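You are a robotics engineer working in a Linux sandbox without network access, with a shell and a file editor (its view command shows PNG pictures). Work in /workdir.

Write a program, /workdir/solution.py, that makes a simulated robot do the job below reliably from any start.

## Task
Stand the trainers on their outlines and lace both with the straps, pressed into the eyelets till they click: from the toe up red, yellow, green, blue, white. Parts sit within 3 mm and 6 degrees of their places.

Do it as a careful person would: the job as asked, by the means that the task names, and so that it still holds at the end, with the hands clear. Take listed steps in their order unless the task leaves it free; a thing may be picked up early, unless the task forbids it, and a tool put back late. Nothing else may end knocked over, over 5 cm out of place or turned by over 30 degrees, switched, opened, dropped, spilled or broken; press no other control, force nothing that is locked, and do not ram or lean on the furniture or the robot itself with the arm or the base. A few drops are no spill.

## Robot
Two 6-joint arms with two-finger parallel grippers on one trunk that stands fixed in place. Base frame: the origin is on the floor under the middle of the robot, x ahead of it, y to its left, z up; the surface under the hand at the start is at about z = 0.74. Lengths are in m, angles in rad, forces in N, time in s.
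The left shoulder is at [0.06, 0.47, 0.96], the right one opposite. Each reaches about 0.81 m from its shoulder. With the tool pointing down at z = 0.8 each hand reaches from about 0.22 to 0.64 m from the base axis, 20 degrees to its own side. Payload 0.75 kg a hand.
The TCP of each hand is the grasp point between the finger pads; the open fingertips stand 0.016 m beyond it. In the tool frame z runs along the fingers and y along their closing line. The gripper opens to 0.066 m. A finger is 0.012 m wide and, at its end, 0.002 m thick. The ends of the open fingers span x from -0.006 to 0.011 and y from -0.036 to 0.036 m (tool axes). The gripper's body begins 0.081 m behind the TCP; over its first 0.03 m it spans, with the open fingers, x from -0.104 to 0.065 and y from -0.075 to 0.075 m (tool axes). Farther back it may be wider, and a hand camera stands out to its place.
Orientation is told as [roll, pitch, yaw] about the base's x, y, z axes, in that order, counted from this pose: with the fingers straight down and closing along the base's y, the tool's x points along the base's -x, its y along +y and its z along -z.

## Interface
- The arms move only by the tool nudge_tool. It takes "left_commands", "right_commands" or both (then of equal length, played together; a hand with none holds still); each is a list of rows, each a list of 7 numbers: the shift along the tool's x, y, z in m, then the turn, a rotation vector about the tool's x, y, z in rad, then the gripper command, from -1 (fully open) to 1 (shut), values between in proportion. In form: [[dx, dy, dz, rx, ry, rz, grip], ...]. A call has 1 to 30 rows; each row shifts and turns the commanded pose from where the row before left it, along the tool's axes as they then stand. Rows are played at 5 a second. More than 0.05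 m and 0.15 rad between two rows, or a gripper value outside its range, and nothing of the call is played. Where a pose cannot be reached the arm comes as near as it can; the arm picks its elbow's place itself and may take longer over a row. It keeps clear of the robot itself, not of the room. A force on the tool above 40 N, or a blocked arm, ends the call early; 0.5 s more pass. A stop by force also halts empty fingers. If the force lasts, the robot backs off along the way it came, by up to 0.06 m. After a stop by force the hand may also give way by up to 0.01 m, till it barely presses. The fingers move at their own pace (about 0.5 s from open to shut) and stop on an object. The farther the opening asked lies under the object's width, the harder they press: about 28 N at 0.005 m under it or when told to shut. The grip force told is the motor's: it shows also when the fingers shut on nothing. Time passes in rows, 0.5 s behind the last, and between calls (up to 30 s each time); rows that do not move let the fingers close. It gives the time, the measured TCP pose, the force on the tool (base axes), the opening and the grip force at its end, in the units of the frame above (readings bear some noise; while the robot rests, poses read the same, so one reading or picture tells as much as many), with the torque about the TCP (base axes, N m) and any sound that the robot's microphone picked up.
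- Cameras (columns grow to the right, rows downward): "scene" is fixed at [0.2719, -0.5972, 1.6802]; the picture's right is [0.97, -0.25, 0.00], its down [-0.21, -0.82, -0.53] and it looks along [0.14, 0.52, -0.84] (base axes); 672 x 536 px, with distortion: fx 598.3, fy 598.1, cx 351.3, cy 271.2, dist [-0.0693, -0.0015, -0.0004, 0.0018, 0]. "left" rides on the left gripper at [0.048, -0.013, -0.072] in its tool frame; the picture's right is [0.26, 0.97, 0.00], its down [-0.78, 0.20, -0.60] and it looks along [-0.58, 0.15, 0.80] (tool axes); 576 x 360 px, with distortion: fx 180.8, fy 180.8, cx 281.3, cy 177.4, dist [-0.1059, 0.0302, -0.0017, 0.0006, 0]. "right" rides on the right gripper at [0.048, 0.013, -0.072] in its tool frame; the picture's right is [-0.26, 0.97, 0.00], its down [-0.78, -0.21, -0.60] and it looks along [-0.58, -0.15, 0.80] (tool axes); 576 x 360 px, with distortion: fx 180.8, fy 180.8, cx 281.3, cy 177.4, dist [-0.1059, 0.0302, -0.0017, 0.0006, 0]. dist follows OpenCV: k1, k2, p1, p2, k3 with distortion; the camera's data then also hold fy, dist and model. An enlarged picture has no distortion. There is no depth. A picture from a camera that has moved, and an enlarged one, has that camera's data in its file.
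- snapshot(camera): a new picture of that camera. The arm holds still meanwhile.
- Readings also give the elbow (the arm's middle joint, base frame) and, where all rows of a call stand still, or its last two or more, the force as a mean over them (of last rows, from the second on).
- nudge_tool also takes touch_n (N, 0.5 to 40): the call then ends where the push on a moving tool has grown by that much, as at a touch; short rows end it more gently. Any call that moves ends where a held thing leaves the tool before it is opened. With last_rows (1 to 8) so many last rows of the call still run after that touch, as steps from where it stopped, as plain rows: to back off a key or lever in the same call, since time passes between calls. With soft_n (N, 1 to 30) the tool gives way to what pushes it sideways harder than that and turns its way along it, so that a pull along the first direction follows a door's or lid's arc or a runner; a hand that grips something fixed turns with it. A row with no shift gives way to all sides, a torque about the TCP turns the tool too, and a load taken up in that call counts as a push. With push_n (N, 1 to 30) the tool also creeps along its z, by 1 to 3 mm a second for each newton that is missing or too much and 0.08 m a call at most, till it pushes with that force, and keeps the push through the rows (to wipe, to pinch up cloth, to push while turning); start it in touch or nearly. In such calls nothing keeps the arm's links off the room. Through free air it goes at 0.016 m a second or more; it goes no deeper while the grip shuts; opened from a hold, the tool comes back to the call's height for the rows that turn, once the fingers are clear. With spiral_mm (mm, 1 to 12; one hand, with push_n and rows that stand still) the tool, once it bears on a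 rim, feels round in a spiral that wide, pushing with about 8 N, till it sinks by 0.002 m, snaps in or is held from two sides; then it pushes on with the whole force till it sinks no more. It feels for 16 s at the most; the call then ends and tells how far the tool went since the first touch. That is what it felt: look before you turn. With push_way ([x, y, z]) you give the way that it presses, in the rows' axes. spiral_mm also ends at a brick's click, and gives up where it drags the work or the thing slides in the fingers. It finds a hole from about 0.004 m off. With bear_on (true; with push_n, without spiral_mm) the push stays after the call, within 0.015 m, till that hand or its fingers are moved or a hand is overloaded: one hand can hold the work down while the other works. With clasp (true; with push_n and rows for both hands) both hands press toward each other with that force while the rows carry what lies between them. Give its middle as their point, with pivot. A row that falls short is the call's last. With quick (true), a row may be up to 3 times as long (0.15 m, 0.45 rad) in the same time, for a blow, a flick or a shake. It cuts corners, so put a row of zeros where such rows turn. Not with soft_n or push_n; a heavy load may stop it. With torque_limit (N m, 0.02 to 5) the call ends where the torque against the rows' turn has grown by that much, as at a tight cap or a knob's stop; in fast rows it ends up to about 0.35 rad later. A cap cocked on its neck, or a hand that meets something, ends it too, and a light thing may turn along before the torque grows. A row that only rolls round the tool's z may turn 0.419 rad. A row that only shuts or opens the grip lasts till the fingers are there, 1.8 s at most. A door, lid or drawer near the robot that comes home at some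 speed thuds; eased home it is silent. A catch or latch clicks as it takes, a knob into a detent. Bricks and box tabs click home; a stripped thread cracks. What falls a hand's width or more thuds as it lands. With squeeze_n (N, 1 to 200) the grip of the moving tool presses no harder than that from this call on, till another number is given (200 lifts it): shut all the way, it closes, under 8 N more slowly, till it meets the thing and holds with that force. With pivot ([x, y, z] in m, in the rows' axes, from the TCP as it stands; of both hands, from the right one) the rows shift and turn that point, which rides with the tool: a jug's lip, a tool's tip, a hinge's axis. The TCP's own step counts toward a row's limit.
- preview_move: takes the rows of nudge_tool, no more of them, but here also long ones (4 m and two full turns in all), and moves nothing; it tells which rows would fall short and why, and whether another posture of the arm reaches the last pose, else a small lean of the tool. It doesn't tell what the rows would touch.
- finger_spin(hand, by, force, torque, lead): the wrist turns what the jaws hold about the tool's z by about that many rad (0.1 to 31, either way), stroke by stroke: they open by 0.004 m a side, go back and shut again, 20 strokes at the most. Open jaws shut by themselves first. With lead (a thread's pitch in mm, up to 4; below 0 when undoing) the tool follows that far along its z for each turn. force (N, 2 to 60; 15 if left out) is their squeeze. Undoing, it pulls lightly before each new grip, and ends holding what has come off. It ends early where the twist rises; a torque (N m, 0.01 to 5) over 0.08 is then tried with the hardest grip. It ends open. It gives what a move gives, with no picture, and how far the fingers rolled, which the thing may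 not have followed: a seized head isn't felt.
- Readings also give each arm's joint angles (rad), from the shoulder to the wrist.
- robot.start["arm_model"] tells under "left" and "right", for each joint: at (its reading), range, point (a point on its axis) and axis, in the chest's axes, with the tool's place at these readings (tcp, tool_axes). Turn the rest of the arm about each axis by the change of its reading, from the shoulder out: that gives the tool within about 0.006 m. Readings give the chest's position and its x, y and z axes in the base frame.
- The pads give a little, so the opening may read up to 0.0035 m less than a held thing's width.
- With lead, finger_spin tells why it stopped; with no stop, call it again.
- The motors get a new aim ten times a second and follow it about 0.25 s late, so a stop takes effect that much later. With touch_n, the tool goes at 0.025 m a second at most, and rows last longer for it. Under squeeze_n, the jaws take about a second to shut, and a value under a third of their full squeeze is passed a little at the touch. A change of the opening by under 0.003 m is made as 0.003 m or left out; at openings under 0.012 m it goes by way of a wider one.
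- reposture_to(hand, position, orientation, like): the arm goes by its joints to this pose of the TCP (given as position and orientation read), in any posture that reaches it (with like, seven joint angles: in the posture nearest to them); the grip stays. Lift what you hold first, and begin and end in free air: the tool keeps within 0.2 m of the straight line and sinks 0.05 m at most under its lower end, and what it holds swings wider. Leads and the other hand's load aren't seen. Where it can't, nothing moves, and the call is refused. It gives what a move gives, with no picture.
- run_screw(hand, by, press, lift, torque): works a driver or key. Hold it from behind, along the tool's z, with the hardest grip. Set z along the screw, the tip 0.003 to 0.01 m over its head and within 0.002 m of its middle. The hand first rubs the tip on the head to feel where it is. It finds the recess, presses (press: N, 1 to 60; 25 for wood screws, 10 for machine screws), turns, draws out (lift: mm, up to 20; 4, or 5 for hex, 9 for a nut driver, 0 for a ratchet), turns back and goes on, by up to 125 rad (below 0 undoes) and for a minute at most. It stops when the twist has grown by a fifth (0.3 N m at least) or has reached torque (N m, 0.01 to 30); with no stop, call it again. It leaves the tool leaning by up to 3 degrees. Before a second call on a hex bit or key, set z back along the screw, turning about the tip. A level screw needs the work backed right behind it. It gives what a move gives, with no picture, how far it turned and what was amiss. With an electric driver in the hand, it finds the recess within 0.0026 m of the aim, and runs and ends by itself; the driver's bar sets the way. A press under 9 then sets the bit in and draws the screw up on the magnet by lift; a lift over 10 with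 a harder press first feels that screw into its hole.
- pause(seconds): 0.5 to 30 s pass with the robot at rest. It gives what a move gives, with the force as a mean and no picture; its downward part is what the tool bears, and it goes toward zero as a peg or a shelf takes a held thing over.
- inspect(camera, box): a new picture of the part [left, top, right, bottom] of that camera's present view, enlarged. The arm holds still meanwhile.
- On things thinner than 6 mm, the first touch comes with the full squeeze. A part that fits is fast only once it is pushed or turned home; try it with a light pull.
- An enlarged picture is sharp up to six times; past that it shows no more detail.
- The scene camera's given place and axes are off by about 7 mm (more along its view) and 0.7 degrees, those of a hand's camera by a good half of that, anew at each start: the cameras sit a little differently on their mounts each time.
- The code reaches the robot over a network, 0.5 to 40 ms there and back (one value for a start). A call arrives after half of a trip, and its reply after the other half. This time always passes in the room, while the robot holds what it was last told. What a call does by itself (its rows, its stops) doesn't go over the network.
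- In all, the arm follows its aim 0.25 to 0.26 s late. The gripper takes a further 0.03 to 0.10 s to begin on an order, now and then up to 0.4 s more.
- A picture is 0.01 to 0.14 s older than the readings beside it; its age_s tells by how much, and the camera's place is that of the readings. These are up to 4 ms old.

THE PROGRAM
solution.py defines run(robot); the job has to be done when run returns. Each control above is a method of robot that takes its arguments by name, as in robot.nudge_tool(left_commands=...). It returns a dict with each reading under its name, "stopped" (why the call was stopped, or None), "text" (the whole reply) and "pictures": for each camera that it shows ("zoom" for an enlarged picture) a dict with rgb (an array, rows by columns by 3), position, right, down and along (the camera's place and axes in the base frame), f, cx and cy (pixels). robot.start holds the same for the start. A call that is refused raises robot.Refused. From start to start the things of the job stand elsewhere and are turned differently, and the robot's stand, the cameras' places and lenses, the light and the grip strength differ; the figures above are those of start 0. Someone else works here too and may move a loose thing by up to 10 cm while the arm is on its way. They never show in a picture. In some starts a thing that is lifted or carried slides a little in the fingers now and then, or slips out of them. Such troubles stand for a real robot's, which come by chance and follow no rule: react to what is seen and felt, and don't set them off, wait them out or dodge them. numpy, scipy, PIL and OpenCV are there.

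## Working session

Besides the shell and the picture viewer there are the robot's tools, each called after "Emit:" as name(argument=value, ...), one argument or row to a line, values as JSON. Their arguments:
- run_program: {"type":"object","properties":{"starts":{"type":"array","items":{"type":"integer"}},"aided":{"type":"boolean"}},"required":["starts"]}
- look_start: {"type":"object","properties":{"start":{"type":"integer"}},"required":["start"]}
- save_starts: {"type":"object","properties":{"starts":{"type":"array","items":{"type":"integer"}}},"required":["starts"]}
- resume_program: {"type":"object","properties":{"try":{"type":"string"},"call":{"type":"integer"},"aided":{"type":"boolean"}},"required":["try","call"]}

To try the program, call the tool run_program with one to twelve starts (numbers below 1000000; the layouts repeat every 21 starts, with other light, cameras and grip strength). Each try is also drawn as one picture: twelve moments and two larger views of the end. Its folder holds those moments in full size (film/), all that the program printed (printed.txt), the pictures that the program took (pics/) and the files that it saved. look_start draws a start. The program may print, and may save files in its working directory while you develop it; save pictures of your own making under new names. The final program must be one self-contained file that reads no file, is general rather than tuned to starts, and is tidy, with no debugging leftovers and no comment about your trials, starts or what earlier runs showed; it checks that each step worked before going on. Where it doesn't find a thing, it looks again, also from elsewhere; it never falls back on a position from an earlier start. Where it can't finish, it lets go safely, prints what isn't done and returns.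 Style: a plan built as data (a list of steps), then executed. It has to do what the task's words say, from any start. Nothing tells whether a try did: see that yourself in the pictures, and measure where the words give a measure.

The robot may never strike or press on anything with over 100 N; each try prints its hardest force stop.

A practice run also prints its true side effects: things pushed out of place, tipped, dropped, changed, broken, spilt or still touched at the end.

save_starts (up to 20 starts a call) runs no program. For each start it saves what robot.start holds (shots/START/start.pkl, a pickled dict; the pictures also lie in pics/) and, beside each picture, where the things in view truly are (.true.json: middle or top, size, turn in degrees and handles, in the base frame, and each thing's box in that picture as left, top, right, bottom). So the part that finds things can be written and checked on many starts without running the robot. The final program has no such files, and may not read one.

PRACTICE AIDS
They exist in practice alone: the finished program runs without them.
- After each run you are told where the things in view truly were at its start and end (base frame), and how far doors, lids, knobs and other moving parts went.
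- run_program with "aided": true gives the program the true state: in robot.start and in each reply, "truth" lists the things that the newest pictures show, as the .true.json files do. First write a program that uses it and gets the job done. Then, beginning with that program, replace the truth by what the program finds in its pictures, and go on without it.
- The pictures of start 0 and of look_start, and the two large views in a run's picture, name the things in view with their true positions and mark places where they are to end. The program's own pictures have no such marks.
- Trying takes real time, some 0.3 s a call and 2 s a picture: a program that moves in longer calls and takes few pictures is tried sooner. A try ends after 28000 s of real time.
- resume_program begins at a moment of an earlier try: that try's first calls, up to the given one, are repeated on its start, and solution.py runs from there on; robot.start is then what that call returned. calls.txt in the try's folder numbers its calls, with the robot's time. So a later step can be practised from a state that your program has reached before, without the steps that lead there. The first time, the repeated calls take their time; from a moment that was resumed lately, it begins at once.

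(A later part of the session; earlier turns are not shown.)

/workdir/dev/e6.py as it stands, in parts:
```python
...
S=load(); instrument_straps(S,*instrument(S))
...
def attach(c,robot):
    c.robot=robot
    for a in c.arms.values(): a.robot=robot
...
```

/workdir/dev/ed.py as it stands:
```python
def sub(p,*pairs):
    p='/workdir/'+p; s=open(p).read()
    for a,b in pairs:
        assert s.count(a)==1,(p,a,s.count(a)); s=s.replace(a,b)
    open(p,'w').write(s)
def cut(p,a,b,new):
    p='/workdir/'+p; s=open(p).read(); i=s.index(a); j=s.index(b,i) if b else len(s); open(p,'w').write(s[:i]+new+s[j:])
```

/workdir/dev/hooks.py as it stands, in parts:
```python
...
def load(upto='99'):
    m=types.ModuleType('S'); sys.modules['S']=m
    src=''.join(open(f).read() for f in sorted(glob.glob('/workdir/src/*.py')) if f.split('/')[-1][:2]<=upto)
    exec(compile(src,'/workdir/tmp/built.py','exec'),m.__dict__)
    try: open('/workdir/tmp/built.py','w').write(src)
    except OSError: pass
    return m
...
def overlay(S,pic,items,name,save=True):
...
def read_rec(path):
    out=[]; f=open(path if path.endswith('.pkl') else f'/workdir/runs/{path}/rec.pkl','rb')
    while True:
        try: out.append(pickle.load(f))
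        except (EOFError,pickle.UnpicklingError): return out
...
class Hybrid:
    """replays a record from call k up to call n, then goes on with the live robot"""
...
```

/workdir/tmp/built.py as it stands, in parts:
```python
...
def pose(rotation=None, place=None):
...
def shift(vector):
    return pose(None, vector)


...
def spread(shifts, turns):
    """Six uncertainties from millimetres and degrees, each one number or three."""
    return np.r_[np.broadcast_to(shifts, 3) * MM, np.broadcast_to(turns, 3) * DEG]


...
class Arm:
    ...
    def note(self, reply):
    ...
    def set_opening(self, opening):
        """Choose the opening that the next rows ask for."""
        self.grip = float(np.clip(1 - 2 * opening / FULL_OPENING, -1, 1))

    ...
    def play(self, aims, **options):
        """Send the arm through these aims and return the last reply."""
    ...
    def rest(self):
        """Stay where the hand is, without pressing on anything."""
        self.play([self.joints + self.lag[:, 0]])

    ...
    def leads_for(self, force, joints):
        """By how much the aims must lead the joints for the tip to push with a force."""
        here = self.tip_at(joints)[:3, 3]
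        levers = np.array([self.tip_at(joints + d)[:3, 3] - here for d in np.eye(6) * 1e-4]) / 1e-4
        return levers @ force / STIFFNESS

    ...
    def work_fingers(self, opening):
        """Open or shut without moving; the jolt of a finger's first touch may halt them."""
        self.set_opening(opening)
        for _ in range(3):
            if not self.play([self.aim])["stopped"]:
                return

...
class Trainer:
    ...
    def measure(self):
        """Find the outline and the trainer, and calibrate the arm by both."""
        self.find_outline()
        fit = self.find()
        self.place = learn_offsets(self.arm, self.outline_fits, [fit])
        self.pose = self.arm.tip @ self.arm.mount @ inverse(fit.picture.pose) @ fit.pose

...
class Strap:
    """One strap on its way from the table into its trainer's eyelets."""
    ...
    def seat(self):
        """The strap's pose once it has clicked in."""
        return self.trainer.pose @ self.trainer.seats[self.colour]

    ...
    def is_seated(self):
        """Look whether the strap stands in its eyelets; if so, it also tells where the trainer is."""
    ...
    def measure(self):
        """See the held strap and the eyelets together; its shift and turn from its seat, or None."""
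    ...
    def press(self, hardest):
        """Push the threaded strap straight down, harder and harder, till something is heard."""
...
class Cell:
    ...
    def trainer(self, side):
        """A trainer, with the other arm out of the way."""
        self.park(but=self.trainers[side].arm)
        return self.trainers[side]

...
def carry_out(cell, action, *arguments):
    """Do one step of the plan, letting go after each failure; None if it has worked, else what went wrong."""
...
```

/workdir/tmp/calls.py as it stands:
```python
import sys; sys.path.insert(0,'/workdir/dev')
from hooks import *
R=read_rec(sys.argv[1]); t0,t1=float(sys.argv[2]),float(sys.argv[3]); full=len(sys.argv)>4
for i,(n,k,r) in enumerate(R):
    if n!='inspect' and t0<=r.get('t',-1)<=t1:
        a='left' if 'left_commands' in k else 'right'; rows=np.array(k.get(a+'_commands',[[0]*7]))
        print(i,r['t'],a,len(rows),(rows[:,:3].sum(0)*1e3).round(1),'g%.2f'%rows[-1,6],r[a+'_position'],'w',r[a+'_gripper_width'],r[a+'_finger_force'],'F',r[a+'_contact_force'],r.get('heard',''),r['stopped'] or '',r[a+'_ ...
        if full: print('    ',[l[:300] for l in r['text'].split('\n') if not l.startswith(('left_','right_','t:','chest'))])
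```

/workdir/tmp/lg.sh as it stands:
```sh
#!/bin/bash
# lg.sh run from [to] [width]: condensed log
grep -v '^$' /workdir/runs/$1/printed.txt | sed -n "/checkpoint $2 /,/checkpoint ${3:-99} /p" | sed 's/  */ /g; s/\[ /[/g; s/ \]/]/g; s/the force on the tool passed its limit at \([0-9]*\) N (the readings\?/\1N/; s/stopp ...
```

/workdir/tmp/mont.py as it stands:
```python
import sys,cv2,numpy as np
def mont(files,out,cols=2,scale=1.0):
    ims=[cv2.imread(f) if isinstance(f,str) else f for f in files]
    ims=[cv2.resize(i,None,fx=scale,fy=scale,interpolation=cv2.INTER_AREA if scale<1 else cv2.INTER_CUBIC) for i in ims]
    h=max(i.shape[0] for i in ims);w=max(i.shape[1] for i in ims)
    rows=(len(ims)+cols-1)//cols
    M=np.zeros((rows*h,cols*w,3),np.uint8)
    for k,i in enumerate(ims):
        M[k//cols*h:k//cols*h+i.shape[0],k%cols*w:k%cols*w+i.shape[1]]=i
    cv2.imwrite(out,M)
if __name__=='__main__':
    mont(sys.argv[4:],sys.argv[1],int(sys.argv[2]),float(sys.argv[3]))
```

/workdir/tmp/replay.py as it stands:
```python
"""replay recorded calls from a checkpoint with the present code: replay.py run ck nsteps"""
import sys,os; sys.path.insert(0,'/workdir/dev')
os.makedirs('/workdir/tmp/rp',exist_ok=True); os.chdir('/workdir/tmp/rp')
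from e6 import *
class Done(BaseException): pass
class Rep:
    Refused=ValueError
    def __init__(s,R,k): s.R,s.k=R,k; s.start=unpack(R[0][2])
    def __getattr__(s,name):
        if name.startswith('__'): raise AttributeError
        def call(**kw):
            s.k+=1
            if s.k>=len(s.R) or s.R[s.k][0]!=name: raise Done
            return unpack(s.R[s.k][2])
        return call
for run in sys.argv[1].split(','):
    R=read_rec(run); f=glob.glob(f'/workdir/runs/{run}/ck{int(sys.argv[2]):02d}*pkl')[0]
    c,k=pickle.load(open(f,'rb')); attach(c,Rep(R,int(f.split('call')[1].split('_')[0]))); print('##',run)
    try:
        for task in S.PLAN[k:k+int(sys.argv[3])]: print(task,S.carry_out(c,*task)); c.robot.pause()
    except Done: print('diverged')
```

```bash
cd /workdir; sed -n 1,110p src/20_shapes.py
```

```text
# ------------------------------------------------------------------ shapes
# Strap axes: x along it, z up (the pins point down), origin midway between
# the undersides of its two heads.  Trainer axes: x from toe to heel, origin
# under its middle.  Tip axes: the tool's, origin midway between the fingertips.

COLOURS = ("red", "yellow", "green", "blue", "white")
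PIN_SPAN = dict(zip(COLOURS, np.array([48.55, 53.1, 54.8, 56.5, 59.5]) * MM))
PIN_LENGTH = 8.5 * MM
BLOCK_HALF = np.array([7.94, 4.47, 5.39]) * MM
BLOCK = np.array([0, 0, 9.56]) * MM
EYELETS = np.array([
    [[-33.30, -24.46, 80.59], [-33.29, 24.09, 80.59]],
    [[-17.40, -27.20, 89.41], [-17.40, 25.91, 89.41]],
    [[-1.55, -28.22, 98.26], [-1.55, 26.57, 98.26]],
    [[14.32, -29.06, 107.10], [14.32, 27.43, 107.10]],
    [[30.38, -30.57, 114.70], [30.38, 28.95, 114.70]]]) * MM
EYELET_SLOPES = np.array([30, 30, 30, 30, 20]) * DEG
SEAT_HEIGHT = 2.9 * MM
SEAT_SLIP = np.array([0, -1.0, -0.2]) * MM
BOARD = TABLE + 0.0125
RACK = TABLE + 0.014
OUTLINES_APART = 0.136
TIP = shift([0.0025, 0, 0.016])
FULL_OPENING = 0.066


def circle(count):
    t = np.linspace(0, 2 * np.pi, count, endpoint=False)
    return np.c_[np.cos(t), np.sin(t), np.zeros(count)]


class Solid:
    """A union of convex lumps, seen by its silhouette."""

    def __init__(self, lumps, shown=None):
        self.lumps = lumps
        self.points = np.vstack(lumps)
        self.shown = shown

    def hulls(self, picture, where):
        for lump in self.lumps:
            uv = picture.project(carry(where, lump))
            order = cv2.convexHull(uv.astype(np.float32), returnPoints=False)[:, 0]
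            yield lump[order], uv[order]

    def outline(self, picture, where, spacing=4.0):
        """Points on the silhouette and its outward normals in the picture."""
        points, normals, owners, sides = [], [], [], []
        for k, (corners, uv) in enumerate(self.hulls(picture, where)):
            edge = np.roll(uv, -1, 0) - uv
            length = np.linalg.norm(edge, axis=1) + 1e-9
            out = np.c_[edge[:, 1], -edge[:, 0]] / length[:, None]
            out *= np.sign((out * (uv - uv.mean(0))).sum())
            sides.append((out, (out * uv).sum(1)))
            run = np.r_[0, np.cumsum(length)]
            at = np.arange(spacing / 2, run[-1], spacing)
            i = np.searchsorted(run, at) - 1
            part = ((at - run[i]) / length[i])[:, None]
            points.append(corners[i] * (1 - part) + np.roll(corners, -1, 0)[i] * part)
            normals.append(out[i])
            owners.append(np.full(len(i), k))
        points, normals, owners = map(np.concatenate, (points, normals, owners))
        probes = picture.project(carry(where, points)) + 1.5 * normals
        keep = self.shown(points) if self.shown else np.ones(len(points), bool)
        for k, (out, offset) in enumerate(sides):
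            keep &= (owners == k) | ((probes @ out.T - offset).max(1) > 0)
        return points[keep], normals[keep]

    def mask(self, picture, where):
        out = np.zeros(picture.rgb.shape[:2], np.uint8)
        for _, uv in self.hulls(picture, where):
            corners = np.round(np.clip(uv, -8000, 8000) * 8).astype(np.int32)
            cv2.fillConvexPoly(out, corners, 1, shift=3)
        return out


def strap_solid(colour):
    half, ring = PIN_SPAN[colour] / 2, circle(16)
    t = np.linspace(0, np.pi / 2, 4)
    ball = np.array([[np.cos(a) * np.cos(b), np.cos(a) * np.sin(b), np.sin(a)]
                     for a in t for b in t])
    corner = BLOCK_HALF + (ball - 1) * 2.4 * MM
    lumps = [BLOCK + np.vstack([corner * [i, j, k]
                                for i in (-1, 1) for j in (-1, 1) for k in (-1, 1)])]
    for end in (-1, 1):
        for profile in ([(3.9, 0), (3.9, 3.04), (3.06, 3.88)],
                        [(1.44, 0), (1.44, -6.9), (0.6, -8.5)]):
            lumps.append(np.vstack([(ring * r + Z * z) * MM + X * end * half
                                    for r, z in profile]))
        cuts = [X * end * x + MM * (ring[:, [2, 0, 1]] * [0, 3.23, 1.7]
                                    + Z * (7.11 - 5.05 * (x / half) ** 1.94))
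                for x in np.linspace(7 * MM, half - 2 * MM, 4)]
        lumps += [np.vstack(cuts[i:i + 2]) for i in range(3)]
    return Solid(lumps)


STRAPS = {colour: strap_solid(colour) for colour in COLOURS}
SEATED = {colour: Solid(solid.lumps, lambda points: points[:, 2] > -MM) for colour, solid in STRAPS.items()}


def turned(strap, vector):
    """A strap's pose after a turn about its block."""
    return strap @ pose(rot(vector), BLOCK) @ shift(-BLOCK)


def finger_solid(opening, length=0.022):
    lumps = [np.array([[x, side * (opening / 2 + y), -back]
                       for back in (0, length)
                       for x, skew in ((4.95 * MM + 0.199 * back, 0.028),
                                       (-4.95 * MM - 0.339 * back, -0.028))
```

```bash
cd /workdir && cat > tmp/snaps.py <<'EOF'
import sys,glob,re,numpy as np
rows=[]
for f in sorted(sum((glob.glob(f'/workdir/runs/{r}_*/printed.txt') for r in sys.argv[1].split(',')),[])):
    L=[re.sub(' +',' ',l.strip()).replace('[ ','[').replace(' ]',']') for l in open(f,errors='ignore') if l.strip()]
    col='?'
    for i,l in enumerate(L):
        m=re.search(r'scene_hints (\w+)',l)
        if m: col=m[1]
        if ' press None' in l:
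            j=i-1; snap=''
            while ' measure ' not in L[j] and 'pinch' not in L[j]:
                if 'snap' in L[j]: snap='S'+L[j].split('F ')[1]
                if ' pop' in L[j]: snap+='P'
                j-=1
            before=L[j]
            if 'snap' in L[j-1]: snap='early'+L[j-1].split('F ')[1]
            k=i+1; ev=[]
            while k<len(L) and not re.search(r' (thread|press) ',L[k]): ev.append(L[k]); k+=1
            rise=[e.split('-> ')[1] for e in ev if ' ease ' in e][:1]
            ms=[e for e in ev if ' measure ' in e][:1]
            wp=[e.split()[2][0] for e in ev if 'withstands' in e]
            pop=any(' pop' in e for e in ev); late=any(' snap' in e for e in ev)
            rows.append((f.split('/')[-2][2:].replace('_start',':'),l.split()[0],col[:3],snap,re.search(r'\[.*?\] \[.*?\]',before)[0] if '[' in before else '',rise,re.search(r'\[.*?\] \[.*?\] \w+ \[.*?\]',ms[0])[0] if ms and '[' in ms[0] else '',''.join(wp),'POP'*pop+'late'*late))
good=[r for r in rows if r[3] and r[7][:1]=='T' and not r[8]]
print(len(rows),'presses',len(good),'good')
for r in rows:
    if r not in good or len(sys.argv)>2: print(*r)
rs=np.array([float(r[5][0]) for r in good]); print('rise of good',np.percentile(rs,[0,10,25,50,75,90,100]))
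V=np.array([[float(x) for x in re.findall(r'-?\d+\.\d*',r[6])][:6] for r in good if r[6]]); print(np.percentile(V,[0,5,25,50,75,95,100],axis=0).round(1))
EOF
python tmp/snaps.py 060,062 | cut -c1-190
```

```text
212 presses 168 good
0:23 361s gre  [1.2 1.1 4.1] [-0.5 0.3 -0.7] ['11.3'] [1.3 1.2 15.] [-0.3 0. -1.] shoe [-1.1 -1.2 -2.] F late
0:27 265s red  [-2.5 -2. 6.4] [0.5 -0.3 0.4] ['7.9'] [-2.7 -2.2 14.1] [0.6 0.1 -0.1] shoe [0.9 -0.6 -1.4] F late
0:27 535s gre  [1.5 -1.7 5.3] [-0.1 -0.3 -0.3] ['3.3'] [1.5 -2.9 8.4] [0.1 -0.1 -0.5] shoe [0.5 -0.7 -2.9] F late
0:27 596s gre  [-0.7 -1.9 6.4] [-0.4 0.6 -0.] ['8.9'] [-0.1 -2.3 15.2] [-0.6 0.6 -0.1] shoe [-1.5 3. -2.5] F late
0:27 914s whi S[13.2 -15.9 19.2] [0.2 -0.1 3.] [0.3 -0.1 0.4] ['5.0'] [-0.4 1.1 5.4] [8.5 -3.2 7.6] BLIND [-0.4 4.6 -1.4] TF POPlate
0:30 513s gre  [-2. -0.8 5.4] [-0.4 0.5 -0.5] ['5.5'] [-2.9 -0.1 9.8] [0.2 -0.5 -1.7] shoe [-0.7 0.9 -3.7] F late
0:30 646s blu  [-1.2 -1.3 4.3] [-1.2 0.1 0.2] ['8.6'] [-0.9 -1.2 13.3] [-0.2 0.2 0.1] shoe [2.1 -0.2 -2.6] F late
0:31 490s gre  [1.8 -1.3 5.7] [-1.1 -0.1 0.6] ['11.9'] [1.3 -3.1 18.1] [-1.9 0.2 0.1] shoe [0.2 -0.2 -2.3] F late
0:31 803s whi  [0.8 -0.9 3.4] [0.3 0.2 -0.3] ['4.8'] [0.9 0.9 6.3] [-2.5 -2.6 -0.4] shoe [-0.4 1.5 -2.8] F 
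0:31 812s whi  [-0.2 -1.1 4.6] [-0.5 1.8 0.3] ['8.7'] [-1.1 -1.2 13.] [-0.1 1.2 0.8] shoe [0. 1.6 -2.2] F late
0:32 182s red  [1.6 -1.7 5.9] [-0.4 -0.1 0.2] ['7.9'] [0. -2.4 10.2] [-0.4 0.1 0.5] shoe [1.9 1.9 -2.2] F late
0:56 517s gre  [-0.1 -2.3 5.5] [0.1 -0.4 -0.1] ['4.5'] [-1.2 -4.2 11.7] [-0.5 -0.1 -0.6] shoe [-1. -0.9 -2.4] F late
0:56 652s blu  [1.2 -1.1 4.4] [-1. -0. 0.] ['10.7'] [2.1 -1.2 14.9] [-0.4 -0.5 -0.3] shoe [-0.2 -1.5 -2.5] F late
0:56 951s whi   ['1.8'] [-0. -1.2 -0.9] [-0.5 0.4 -0.] shoe [-2.8 1.4 -1.2] TF 
0:56 1030s whi   ['2.8'] [-0.2 -1.2 -1.2] [0.7 0.3 -0.] shoe [1.2 -2. 0.4] T 
0:56 1056s whi   ['1.3'] [-0.1 -1.3 -0.4] [-1.7 -0.4 0.4] shoe [1.6 -0.2 -0.7] TT 
0:56 1081s whi   ['1.3'] [-0.2 -1.2 -0.4] [-2. -0.7 1.4] shoe [1.5 -0.3 1.3] TT 
0:56 1104s whi   ['19.2'] [-2.1 -5.3 22.6] [5.2 -0.2 1.] BLIND [-0.1 0.2 -2.2] F 
0:56 1119s whi  [0.1 -1. -0.3] [2.3 0.3 -0.] ['9.2'] [1.5 -0.5 8.3] [1.2 0.7 0.] BLIND [-3.7 0.9 4.8] F 
0:56 1139s whi  [0.1 -0.7 -0.4] [1.5 0.3 0.] ['10.6'] [1.9 -3.6 6.7] [4.7 1.1 1.8] BLIND [-2.1 3.2 5.1] F 
0:56 1157s whi  [1. -2.6 6.4] [-0.9 0.5 0.] ['8.4'] [2. -0.9 14.2] [2.1 0.9 0.7] BLIND [-2.1 3.2 5.1] F 
0:56 1175s whi  [-0.1 -1.4 -0.2] [-7.7 0. 0.] ['6.3'] [-1. -1.5 1.4] [-5.5 0.7 0.2] BLIND [-2. 4.2 7.8] F 
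0:56 1197s whi  [0.2 -1.9 3.] [-0.4 0.5 0.3] ['7.1'] [0.7 3.2 5.4] [-7.3 0.7 -0.] BLIND [-2. 4.2 7.8] F 
2:43 184s red S[6.9 8.8 11.9] [-0.2 -0.8 0.9] [-2.1 0.4 -0.3] ['-0.0'] [-0.2 -0.9 0.1] [-1.6 -0.2 -0.6] shoe [-0.6 -0.9 -2.1] T POP
2:43 411s yel  [0.5 -1.6 5.2] [0.4 -0.4 0.1] ['4.9'] [1.1 -1. 10.4] [1. 0.2 0.8] shoe [3. 2.7 -2.5] F late
2:43 680s blu S[7.5 7. 12.2] [-0.2 -1. 2.3] [-3.4 0.2 -0.4] ['2.0'] [-0.2 -1.1 -0.2] [-2.4 0. -0.3] shoe [-0.8 0.5 -0.5] T POP
2:43 774s blu  [1.7 -2.2 6.6] [-0.9 -0.2 0.1] ['1.2'] [1.9 -2.9 9.] [-0.1 0.6 -0.] shoe [0. 0.6 -2.2] F late
2:43 1082s whi  [0.7 -1.2 5.6] [0.3 -1. 0.4] ['3.6'] [-2. -0.1 9.7] [-0.2 -0.1 0.6] shoe [-0.4 0.1 -2.1] F late
2:46 645s blu P [1. -0.4 3.3] [-0.8 0.2 0.2] ['4.4'] [-0.4 -0.2 5.4] [-1. 0.6 0.4] shoe [-0.3 -0.2 -3.] F 
2:50 253s red  [-0.7 -2. 5.9] [0.2 0. -0.4] ['11.0'] [-1.6 -3. 16.5] [0. 0.3 -0.5] shoe [1.6 -0.4 -2.5] F 
2:50 265s red  [-1.6 -1. 4.9] [0.1 0.4 0.] ['5.0'] [-0.4 -0.7 9.8] [0.3 0. 0.2] shoe [1.8 -0.6 -2.5] F late
2:50 880s whi  [-2.2 -1.5 5.6] [0. 0.7 -0.1] ['6.7'] [-2.5 -1.8 12.5] [0.5 0.3 0.6] shoe [0.5 0.9 -2.1] F late
2:59 181s red  [1. 1. 4.2] [1.9 0.3 0.6] ['5.2'] [0.8 1.5 8.4] [0.6 0.5 0.8] shoe [-0.5 2.2 -1.8] F late
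2:59 434s yel  [-0.8 -1.6 5.6] [-1.1 0.3 0.8] ['10.8'] [-0.4 -4.4 17.9] [-1.9 0.4 1.1] shoe [1.4 -0.6 -2.] F 
2:59 442s yel  [-0.4 -1.5 5.] [-0.8 0.3 0.3] ['9.6'] [-0.3 -3.9 17.1] [-1.1 0.4 1.] shoe [1.5 -0.3 -2.2] F late
2:59 680s blu  [-0.3 -1.9 5.2] [-1.8 0.8 0.6] ['7.5'] [0.1 -1.3 9.4] [-0.1 0.9 0.5] shoe [3.3 0.4 -2.1] F late
2:60 184s red  [0.3 -2.5 6.8] [-0.1 -0.7 0.4] ['10.6'] [1. -4.5 16.9] [-0.9 -1.3 0.3] shoe [0.7 0.8 -1.5] F 
2:60 195s red  [1.3 -2.2 6.6] [0.7 -1.1 -1.2] ['10.5'] [2.2 -3.3 17.1] [0.3 -1.4 -1.4] shoe [1.1 1.2 -1.6] F late
2:60 209s red S[0.3 -1.3 15.9] [0.3 -0.2 2.4] [-1.4 0.4 -1.2] ['3.2'] [0.1 -0.7 0.6] [-2.4 0.8 -0.6] shoe [-0. 0.7 1.1] T POP
2:60 238s red S[10.1 9.6 4.2]  ['0.7'] [0.2 0.6 3.3] [-1.5 -4.3 1.6] shoe [-2.9 0.3 -2.6] F 
2:60 319s red   ['3.2'] [0. -0.6 0.1] [0.5 1.3 -0.8] shoe [-3.1 -0.5 -0.9] T 
2:77 739s blu  [-0.4 -2.2 5.3] [-1. 1.2 1.] ['2.8'] [-0.6 -1.6 8.8] [-0.2 1.6 1.5] shoe [0.8 -0.7 -2.2] F late
2:89 154s red S[-2.8 -3.4 16.8] [0.1 -0.8 1.2] [-0.6 0.5 0.6] ['0.3'] [-0.2 -0.6 -0.] [-1.4 -0.3 0.5] shoe [-1.8 0.2 -2.2] T POP
2:96 457s gre  [1. 2.3 3.9] [0.2 0.2 0.1] ['7.8'] [0.9 2.4 11.] [1.1 0.6 0.3] shoe [-0.7 0.8 -1.9] F late
rise of good [-0.3    0.1    0.4    1.     1.825  3.06   6.6  ]
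[[-0.9 -2.1 -1.  -7.9 -0.8 -4.4]
 [-0.2 -1.5 -0.5 -3.4 -0.2 -1.2]
 [-0.1 -1.2 -0.3 -2.1  0.  -0.5]
 [-0.  -1.1 -0.2 -1.8  0.1  0. ]
 [ 0.  -0.9 -0.1 -1.2  0.2  0.4]
 [ 0.1 -0.5  0.2  0.5  0.4  0.8]
 [ 0.4  1.1  3.  12.   2.   2.3]]
```

```bash
cd /workdir && tmp/lg.sh 062_start43 11 12 170 | grep -v " track " | tail -9; cat > tmp/prev.py <<'EOF'
"""replay a step and fit the previous strap in every measure picture: prev.py run ck tmax"""
import sys; args=sys.argv[1:]; sys.argv=['','','0','0']
src=open('/workdir/tmp/replay.py').read().split('for run in')[0]; exec(src)
import io,contextlib
out=[];ims=[]
ch=S.Strap.check_hold
def ch2(s,*a,**k):
    p=ch(s,*a,**k)
    if p is not None and 'also' in k:
        col=S.COLOURS[s.row-1]; seat=s.trainer.pose@s.trainer.seats[col]
        q=copy.copy(p); q.hidden=0*p.hidden
        f=S.Fit(q,S.SEATED[col],col,seat,S.spread(5,8),4e-3)
        out.append(f"{s.arm.reply['t']} {col} {six(S,seat,f.pose)} {f.support:.2f}/{f.count}")
        ims.append(overlay(S,q,[(S.STRAPS[col],seat@S.shift(S.SEAT_SLIP))],'x',False))
        if s.arm.reply['t']>float(args[2]): raise Done
    return p
S.Strap.check_hold=ch2
run=args[0]; R=read_rec(run); f=glob.glob(f'/workdir/runs/{run}/ck{int(args[1]):02d}*pkl')[0]
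c,k=pickle.load(open(f,'rb')); attach(c,Rep(R,int(f.split('call')[1].split('_')[0])))
with contextlib.redirect_stdout(io.StringIO()):
    try: S.carry_out(c,*S.PLAN[k])
    except Done: pass
print('\n'.join(out)); mont(ims[-6:],f'/workdir/tmp/prev_{run[-2:]}.jpg',3,0.9)
EOF
python tmp/prev.py 062_start43 13 683; python tmp/prev.py 062_start46 13 648
```

```text
506s note right snap F [-11.6 -15.1 9.2]
506s press None [0.4 -0.6 0.4] [0.3 0.5 -0.9] F[-8.6 -9.8 0.6]
508s ease 8 -> -0.3
508s measure [0.1 -1. 0.4] [-0.5 0.3 -1.1] shoe [2.6 1.7 -2.5] [-0. -0.6 -0.9] hold True w14.8 sup 0.79/205 [-0. -0. 0.2] [4.3 -0.5 1.3]
509s ease -1 -> -0.4
509s measure [0.1 -1. 0.3] [-0.8 0.2 -1.2] shoe [2.3 1.5 -2.1] [-0.1 -0.8 -0.9] hold True w14.8 sup 0.78/207 [-0. -0.1 0.2] [3.8 -0.5 1.3]
509s withstands_pull True w14.8
512s thread True [1.4 20.7 13.1] [-0.8 0.5 -1.4] F[11.2 12.3 -7.2]
== checkpoint 12 call 466 t 513.1 lace left green
670.5 green [-0.  -1.2  0.4] [-1.  -0.1 -1.9] 0.96/196
672.4 green [ 0.4 -0.7  0.2] [-1.2  0.1 -1.5] 0.95/222
674.0 green [ 0.  -1.2  0.1] [-1.8 -0.  -0.9] 0.97/252
675.3 green [ 0.6 -0.5  0.3] [-1.7  0.1 -1. ] 0.95/245
677.4 green [-1.1 -0.2  0.4] [-2.8  0.2 -1.6] 0.86/263
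681.5 green [-1.   2.   1.4] [-3.9 -0.1 -1.7] 0.88/278
683.5 green [-0.1 -0.7  0.2] [-3.1  0.1 -2.4] 0.88/280
637.5 green [ 0.8 -1.   0.3] [-1.6  0.4 -1.4] 0.97/204
639.2 green [ 0.2 -0.8 -0.1] [-1.3  0.4 -1.6] 0.93/196
640.7 green [ 0.1 -0.7 -0. ] [-1.5  0.4 -1.5] 0.96/227
642.7 green [ 0.1 -1.1 -0.2] [-2.   0.6 -1.6] 0.95/256
645.8 green [ 0.8  1.9 -2.3] [-27.7   0.2  -0.4] 0.83/147
648.8 green [ 0.9  2.2 -2.6] [-28.1  -0.4   0.4] 0.83/160
```

```bash
cd /workdir && python tmp/mont.py tmp/m1.jpg 1 1.0 tmp/prev_46.jpg; python tmp/calls.py 062_start46 640 647
```

```text
537 640.7 right 3 [1.3 0.1 7.1] g1.00 [0.5613, -0.0961, 0.9007] w 0.0147 31.1 F [-14.4, -15.8, 1.6]   
539 642.7 right 6 [10.9  5.6  6.1] g1.00 [0.5621, -0.0943, 0.8911] w 0.0147 30.9 F [-14.3, -16.4, 4.1]   
541 643.9 right 2 [10.8 -1.4  4.6] g1.00 [0.5622, -0.0946, 0.8887] w 0.0147 30.9 F [-10.7, -13.2, 6.3] pop  
542 644.7 right 1 [-15.4  -2.5  -8. ] g1.00 [0.562, -0.0949, 0.889] w 0.0147 30.8 F [-4.1, -5.4, -0.7]   
543 645.8 right 3 [-18.1   0.6 -11.2] g1.00 [0.5617, -0.0954, 0.8934] w 0.0147 31.4 F [4.7, 3.3, -6.9]   
```

View /workdir/tmp/m1.jpg

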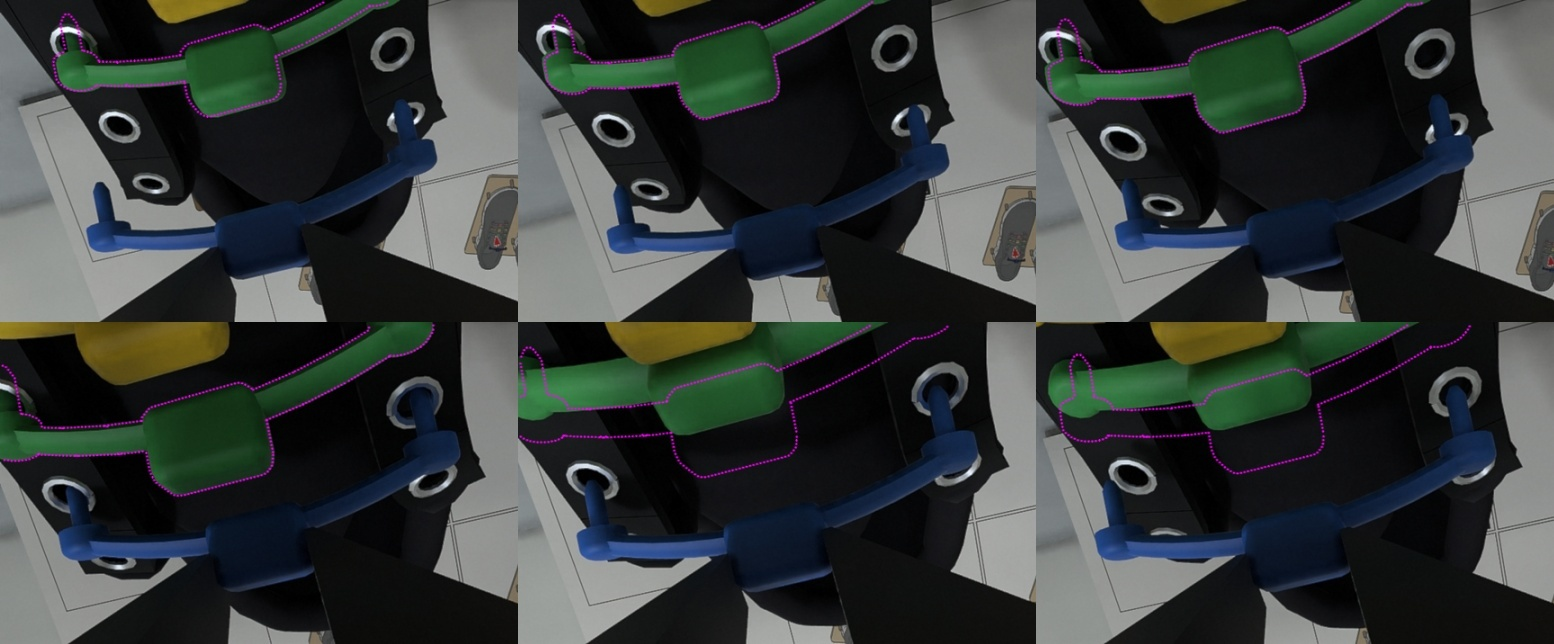

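```bash
cd /workdir && cat > dev/e23.py <<'EOF'
from e6 import *
class Go(BaseException): pass
class Until(Hybrid):
    def __getattr__(s,name):
        if s.k>=s.n and not s.live: raise Go
        return Hybrid.__getattr__(s,name)
def state(robot,RUN,ck,N):
    import io,contextlib
    f=glob.glob(f'/workdir/runs/{RUN}/ck{ck:02d}*')[0]; c,k=pickle.load(open(f,'rb'))
    h=Until(RUN,int(f.split('call')[1].split('_')[0]),N,robot); h.live=False; attach(c,h)
    with contextlib.redirect_stdout(io.StringIO()):
        try: getattr(c,S.PLAN[k][0])(*S.PLAN[k][1:])
        except Go: pass
    h.live=True; print('=========== LIVE',h.k); return c,c.straps[S.PLAN[k][1:]]
def force(s,way,f):
    a=s.arm; aim,start=a.aim,a.tip
    a.play([aim+a.leads_for(np.array(way)*f,a.joints)]*3); print('force',way,f,((a.tip-start)[:3,3]*1e3).round(1),a.force); s.measure(); return aim
@guarded
def run(robot):
    c,s=state(robot,'062_start89',7,160); a=s.arm; a.set_opening(0); s.measure()
    for f in (4,4,4,4,4): force(s,[0,0,1],f)
EOF
cat > solution.py <<'EOF'
import sys; sys.path.insert(0,'/workdir/dev'); import e23
def run(robot): e23.run(robot)
EOF
sed -n 158,163p runs/062_start89/calls.txt | cut -c1-150
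```

```text
158 156.8 s nudge_tool
159 156.8 s inspect
160 157.8 s nudge_tool
161 159.0 s nudge_tool
162 160.5 s nudge_tool
163 160.6 s preview_move
```

Emit:
resume_program(
  try="062_start89",
  call=160,
)

```text
start 89: the program ran to its end; ended at 173 s after 11 calls; force stops 0; side effects: tr red left is still touched; picture: runs/063_start89/film.png
truly, at the start (base frame, m): washed left trainer middle [0.592, -0.226, 0.801], turned 90.0 degrees; washed right trainer middle [0.588, 0.183, 0.801], turned 90.0 degrees; red lace strap middle [0.68, -0.34, 0.744], turned -115.0 degrees; yellow lace strap middle [0.605, -0.363, 0.757], turned -90.0 degrees; green lace strap middle [0.385, -0.236, 0.744], turned -45.0 degrees; blue lace strap middle [0.512, -0.359, 0.758], turned -96.0 degrees; white lace strap middle [0.485, -0.363, 0.757], turned -90.0 degrees; red lace strap middle [0.666, 0.317, 0.744], turned -172.0 degrees; yellow lace strap middle [0.388, 0.356, 0.744], turned -154.0 degrees; green lace strap middle [0.622, 0.379, 0.744], turned -180.0 degrees; blue lace strap middle [0.352, 0.25, 0.744], turned 124.0 degrees; white lace strap middle [0.525, 0.303, 0.757], turned -90.0 degrees; tongue of the washed right trainer middle [0.59, 0.184, 0.828], turned to -0.0 degrees (shut 0.0, open 50.0); tongue of the washed left trainer middle [0.593, -0.228, 0.828], turned to -0.0 degrees (shut 0.0, open 50.0); blue foam bottle middle [0.53, 0.415, 0.793], turned -90.0 degrees
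truly, at the end (base frame, m): washed left trainer middle [0.562, -0.093, 0.838], turned 89.0 degrees; washed right trainer middle [0.559, 0.038, 0.813], turned 90.0 degrees; red lace strap middle [0.533, -0.094, 0.867], turned 87.0 degrees; yellow lace strap middle [0.605, -0.363, 0.757], turned -90.0 degrees; green lace strap middle [0.385, -0.236, 0.744], turned -45.0 degrees; blue lace strap middle [0.512, -0.359, 0.758], turned -96.0 degrees; white lace strap middle [0.485, -0.363, 0.757], turned -90.0 degrees; red lace strap middle [0.666, 0.317, 0.744], turned -172.0 degrees; yellow lace strap middle [0.388, 0.356, 0.744], turned -154.0 degrees; green lace strap middle [0.622, 0.379, 0.744], turned -180.0 degrees; blue lace strap middle [0.352, 0.25, 0.744], turned 124.0 degrees; white lace strap middle [0.525, 0.303, 0.757], turned -90.0 degrees; tongue of the washed left trainer middle [0.568, -0.095, 0.863], turned to -0.0 degrees (shut 0.0, open 50.0); tongue of the washed right trainer middle [0.561, 0.039, 0.84], turned to -0.0 degrees (shut 0.0, open 50.0); leaflet middle [0.841, -0.073, 0.882], turned -90.0 degrees; cartridge cap middle [0.6, -0.457, 0.753], turned -90.0 degrees
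truly, parts that move: tongue of the washed right trainer turns from 0 (shut) to 50 (open) degrees: -0 at the start, -0 to -0 on the way, -0 at the end; tongue of the washed left trainer turns from 0 (shut) to 50 (open) degrees: -0 at the start, -0 to -0 on the way, -0 at the end
```

```bash
cd /workdir && grep -av '^$' runs/063_start89/printed.txt | sed -n '/LIVE/,$p' | cut -c1-190
```

```text
=========== LIVE 160
158s measure [-0.2 -0.8 -0. ] [-1.5 -0.3  0.5] shoe [-1.5  0.2 -2.5] [ 0.1 -0.4 -0.7] hold True w15.0 sup 0.71/208 [-0.  -0.2 -0.3] [-4.  -1.   2.3]
force [0, 0, 1] 4 [ 1.  -0.4  2.3] [-3.8 -4.6 -3.4]
165s measure [-0.2 -0.8 -0. ] [-1.6 -0.2  0.2] shoe [-2.  -0.5 -0.8] [-0.1  0.6 -0.6] hold True w15.0 sup 0.72/212 [ 0.   0.  -0.3] [-2.8 -0.9  2.2]
force [0, 0, 1] 4 [2.  0.8 4.2] [ 0.9  0.3 -8.4]
166s measure [-0.1 -0.9 -0. ] [-1.8 -0.1 -0.2] shoe [-2.2 -0.1  2.5] [-0.2  1.9 -0.8] hold True w15.0 sup 0.71/212 [ 0.   0.4 -0.4] [-0.8 -0.7  1.5]
force [0, 0, 1] 4 [2.1 0.7 4.8] [-1.7 -2.3 -9.7]
168s measure [-0.1 -0.9  0.1] [ 0.1  0.1 -0.2] shoe [-2.6  0.5  6.4] [-0.4  3.3 -0.7] hold True w15.0 sup 0.67/202 [-0.   0.8 -0.5] [ 3.5 -0.5  1.6]
force [0, 0, 1] 4 [2.6 2.1 9.2] [  0.3  -1.4 -12.4]
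170s measure [ 2.  -2.5  9.2] [ 4.3  0.2 -0.9] BLIND [-2.6  0.5  6.4] [-0.4  3.3 -0.7] hold True w15.0 sup 0.61/165 [-0.1  1.5 -0.6] [ 8.7 -0.2  0.7]
force [0, 0, 1] 4 [ 2.6  1.4 11.7] [  0.4  -2.3 -11.3]
173s measure [ 3.7 -4.  20.8] [10.5 -0.5 -3.4] BLIND [-2.6  0.5  6.4] [-0.4  3.3 -0.7] hold True w15.0 sup 0.64/134 [ 0.1  2.3 -0.7] [16.  -0.1 -1.6]
```

```bash
cd /workdir && python - <<'EOF'
import sys; sys.path.insert(0,'dev')
from ed import *
cut('dev/e23.py','@guarded',None,'''def say(a,what):
    r=a.reply; print(what,r['t'],r.get('heard',''),'w',a.opening,r[a.name+'_finger_force'],r[a.name+'_position'],a.force)
@guarded
def run(robot):
    c,s=state(robot,'062_start89',7,160); a=s.arm
    for i in range(8):
        a.work_fingers(0.024); say(a,'open'); a.note(robot.pause(seconds=1)); say(a,'pause'); s.is_seated()
        if a.clicks<1: break
        a.work_fingers(0); say(a,'shut'); s.measure(); s.press(0)
''')
EOF
```

```text
(no output)
```

Emit:
resume_program(
  try="062_start89",
  call=160,
)

```text
start 89: the program ran to its end; ended at 164 s after 3 calls; force stops 0; side effects: none; picture: runs/064_start89/film.png
truly, at the start (base frame, m): washed left trainer middle [0.592, -0.226, 0.801], turned 90.0 degrees; washed right trainer middle [0.588, 0.183, 0.801], turned 90.0 degrees; red lace strap middle [0.68, -0.34, 0.744], turned -115.0 degrees; yellow lace strap middle [0.605, -0.363, 0.757], turned -90.0 degrees; green lace strap middle [0.385, -0.236, 0.744], turned -45.0 degrees; blue lace strap middle [0.512, -0.359, 0.758], turned -96.0 degrees; white lace strap middle [0.485, -0.363, 0.757], turned -90.0 degrees; red lace strap middle [0.666, 0.317, 0.744], turned -172.0 degrees; yellow lace strap middle [0.388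, 0.356, 0.744], turned -154.0 degrees; green lace strap middle [0.622, 0.379, 0.744], turned -180.0 degrees; blue lace strap middle [0.352, 0.25, 0.744], turned 124.0 degrees; white lace strap middle [0.525, 0.303, 0.757], turned -90.0 degrees; tongue of the washed right trainer middle [0.59, 0.184, 0.828], turned to -0.0 degrees (shut 0.0, open 50.0); tongue of the washed left trainer middle [0.593, -0.228, 0.828], turned to -0.0 degrees (shut 0.0, open 50.0); blue foam bottle middle [0.53, 0.415, 0.793], turned -90.0 degrees
truly, at the end (base frame, m): washed left trainer middle [0.558, -0.097, 0.813], turned 89.0 degrees; washed right trainer middle [0.559, 0.038, 0.813], turned 90.0 degrees; red lace strap middle [0.512, -0.099, 0.829], turned 91.0 degrees; yellow lace strap middle [0.605, -0.363, 0.757], turned -90.0 degrees; green lace strap middle [0.385, -0.236, 0.744], turned -45.0 degrees; blue lace strap middle [0.512, -0.359, 0.758], turned -96.0 degrees; white lace strap middle [0.485, -0.363, 0.757], turned -90.0 degrees; red lace strap middle [0.666, 0.317, 0.744], turned -172.0 degrees; yellow lace strap middle [0.388, 0.356, 0.744], turned -154.0 degrees; green lace strap middle [0.622, 0.379, 0.744], turned -180.0 degrees; blue lace strap middle [0.352, 0.25, 0.744], turned 124.0 degrees; white lace strap middle [0.525, 0.303, 0.757], turned -90.0 degrees; tongue of the washed left trainer middle [0.56, -0.1, 0.84], turned to -0.0 degrees (shut 0.0, open 50.0); tongue of the washed right trainer middle [0.561, 0.039, 0.84], turned to -0.0 degrees (shut 0.0, open 50.0); leaflet middle [0.841, -0.073, 0.882], turned -90.0 degrees; cartridge cap middle [0.6, -0.457, 0.753], turned -90.0 degrees
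truly, parts that move: tongue of the washed right trainer turns from 0 (shut) to 50 (open) degrees: -0 at the start, -0 to -0 on the way, -0 at the end; tongue of the washed left trainer turns from 0 (shut) to 50 (open) degrees: -0 at the start, -0 to -0 on the way, -0 at the end
```

```bash
cd /workdir && grep -av '^$' runs/064_start89/printed.txt | sed -n '/LIVE/,$p' | cut -c1-170
```

```text
=========== LIVE 160
163s note right pop  F [-1.  -0.7 -0.3]
open 162.7 pop w 0.024 0.1 [0.5088, -0.1011, 0.8529] [-1.  -0.7 -0.3]
pause 164.2  w 0.024 0.0 [0.5089, -0.101, 0.8531] [-0.6 -0.9 -1.9]
164s is_seated red False [-6.  -2.7 -9.7] [-0.2  0.3  0.6] sup 0.09/15
```

```bash
cd /workdir && python - <<'EOF'
import sys; sys.path.insert(0,'dev')
from ed import *
sub('dev/e23.py',('''    for i in range(8):
''','''    s.measure()
    for f in (6,6,6,6): force(s,[0,0,-1],f)
    a.rest(); s.measure()
    for i in range(3):
'''))
EOF
```

```text
(no output)
```

Emit:
resume_program(
  try="062_start89",
  call=160,
)

```text
start 89: the program ran to its end; ended at 169 s after 8 calls; force stops 0; side effects: none; picture: runs/065_start89/film.png
truly, at the start (base frame, m): washed left trainer middle [0.592, -0.226, 0.801], turned 90.0 degrees; washed right trainer middle [0.588, 0.183, 0.801], turned 90.0 degrees; red lace strap middle [0.68, -0.34, 0.744], turned -115.0 degrees; yellow lace strap middle [0.605, -0.363, 0.757], turned -90.0 degrees; green lace strap middle [0.385, -0.236, 0.744], turned -45.0 degrees; blue lace strap middle [0.512, -0.359, 0.758], turned -96.0 degrees; white lace strap middle [0.485, -0.363, 0.757], turned -90.0 degrees; red lace strap middle [0.666, 0.317, 0.744], turned -172.0 degrees; yellow lace strap middle [0.388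, 0.356, 0.744], turned -154.0 degrees; green lace strap middle [0.622, 0.379, 0.744], turned -180.0 degrees; blue lace strap middle [0.352, 0.25, 0.744], turned 124.0 degrees; white lace strap middle [0.525, 0.303, 0.757], turned -90.0 degrees; tongue of the washed right trainer middle [0.59, 0.184, 0.828], turned to -0.0 degrees (shut 0.0, open 50.0); tongue of the washed left trainer middle [0.593, -0.228, 0.828], turned to -0.0 degrees (shut 0.0, open 50.0); blue foam bottle middle [0.53, 0.415, 0.793], turned -90.0 degrees
truly, at the end (base frame, m): washed left trainer middle [0.558, -0.097, 0.813], turned 89.0 degrees; washed right trainer middle [0.559, 0.038, 0.813], turned 90.0 degrees; red lace strap middle [0.512, -0.098, 0.829], turned 90.0 degrees; yellow lace strap middle [0.605, -0.363, 0.757], turned -90.0 degrees; green lace strap middle [0.385, -0.236, 0.744], turned -45.0 degrees; blue lace strap middle [0.512, -0.359, 0.758], turned -96.0 degrees; white lace strap middle [0.485, -0.363, 0.757], turned -90.0 degrees; red lace strap middle [0.666, 0.317, 0.744], turned -172.0 degrees; yellow lace strap middle [0.388, 0.356, 0.744], turned -154.0 degrees; green lace strap middle [0.622, 0.379, 0.744], turned -180.0 degrees; blue lace strap middle [0.352, 0.25, 0.744], turned 124.0 degrees; white lace strap middle [0.525, 0.303, 0.757], turned -90.0 degrees; tongue of the washed left trainer middle [0.56, -0.1, 0.84], turned to -0.0 degrees (shut 0.0, open 50.0); tongue of the washed right trainer middle [0.561, 0.039, 0.84], turned to -0.0 degrees (shut 0.0, open 50.0); leaflet middle [0.841, -0.073, 0.882], turned -90.0 degrees; cartridge cap middle [0.6, -0.457, 0.753], turned -90.0 degrees
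truly, parts that move: tongue of the washed right trainer turns from 0 (shut) to 50 (open) degrees: -0 at the start, -0 to -0 on the way, -0 at the end; tongue of the washed left trainer turns from 0 (shut) to 50 (open) degrees: -0 at the start, -0 to -0 on the way, -0 at the end
```

```bash
cd /workdir && grep -av '^$' runs/065_start89/printed.txt | sed -n '/LIVE/,$p' | cut -c1-170
```

```text
=========== LIVE 160
158s measure None
163s note right pop  F [-0.4 -0.3  4.4]
force [0, 0, -1] 6 [-0.8  0.2 -1.7] [-0.4 -0.3  4.4]
163s measure None
force [0, 0, -1] 6 [ -3.   -1.5 -10.2] [1.1 1.2 7.8]
164s measure None
force [0, 0, -1] 6 [ 0.1  0.3 -0.2] [ 6.3 10.1 14.2]
165s measure None
force [0, 0, -1] 6 [-0.   0.1 -0.2] [ 7.9 11.1 19.5]
166s measure None
167s measure None
open 167.8  w 0.024 0.0 [0.5055, -0.1023, 0.8415] [-2.9 -3.7  0.4]
pause 169.4  w 0.024 0.0 [0.5055, -0.1021, 0.8421] [-2.3 -4.1  0.3]
169s is_seated red False [-3.6  0.8 -7.6] [-1.5  1.2 -0.8] sup 0.09/14
```

```bash
cd /workdir && python - <<'EOF'
import sys; sys.path.insert(0,'dev')
from ed import *
sub('dev/e23.py',('''    s.measure()
    for f in (6''','''    a.set_opening(0); s.measure()
    for f in (6'''))
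EOF
```

```text
(no output)
```

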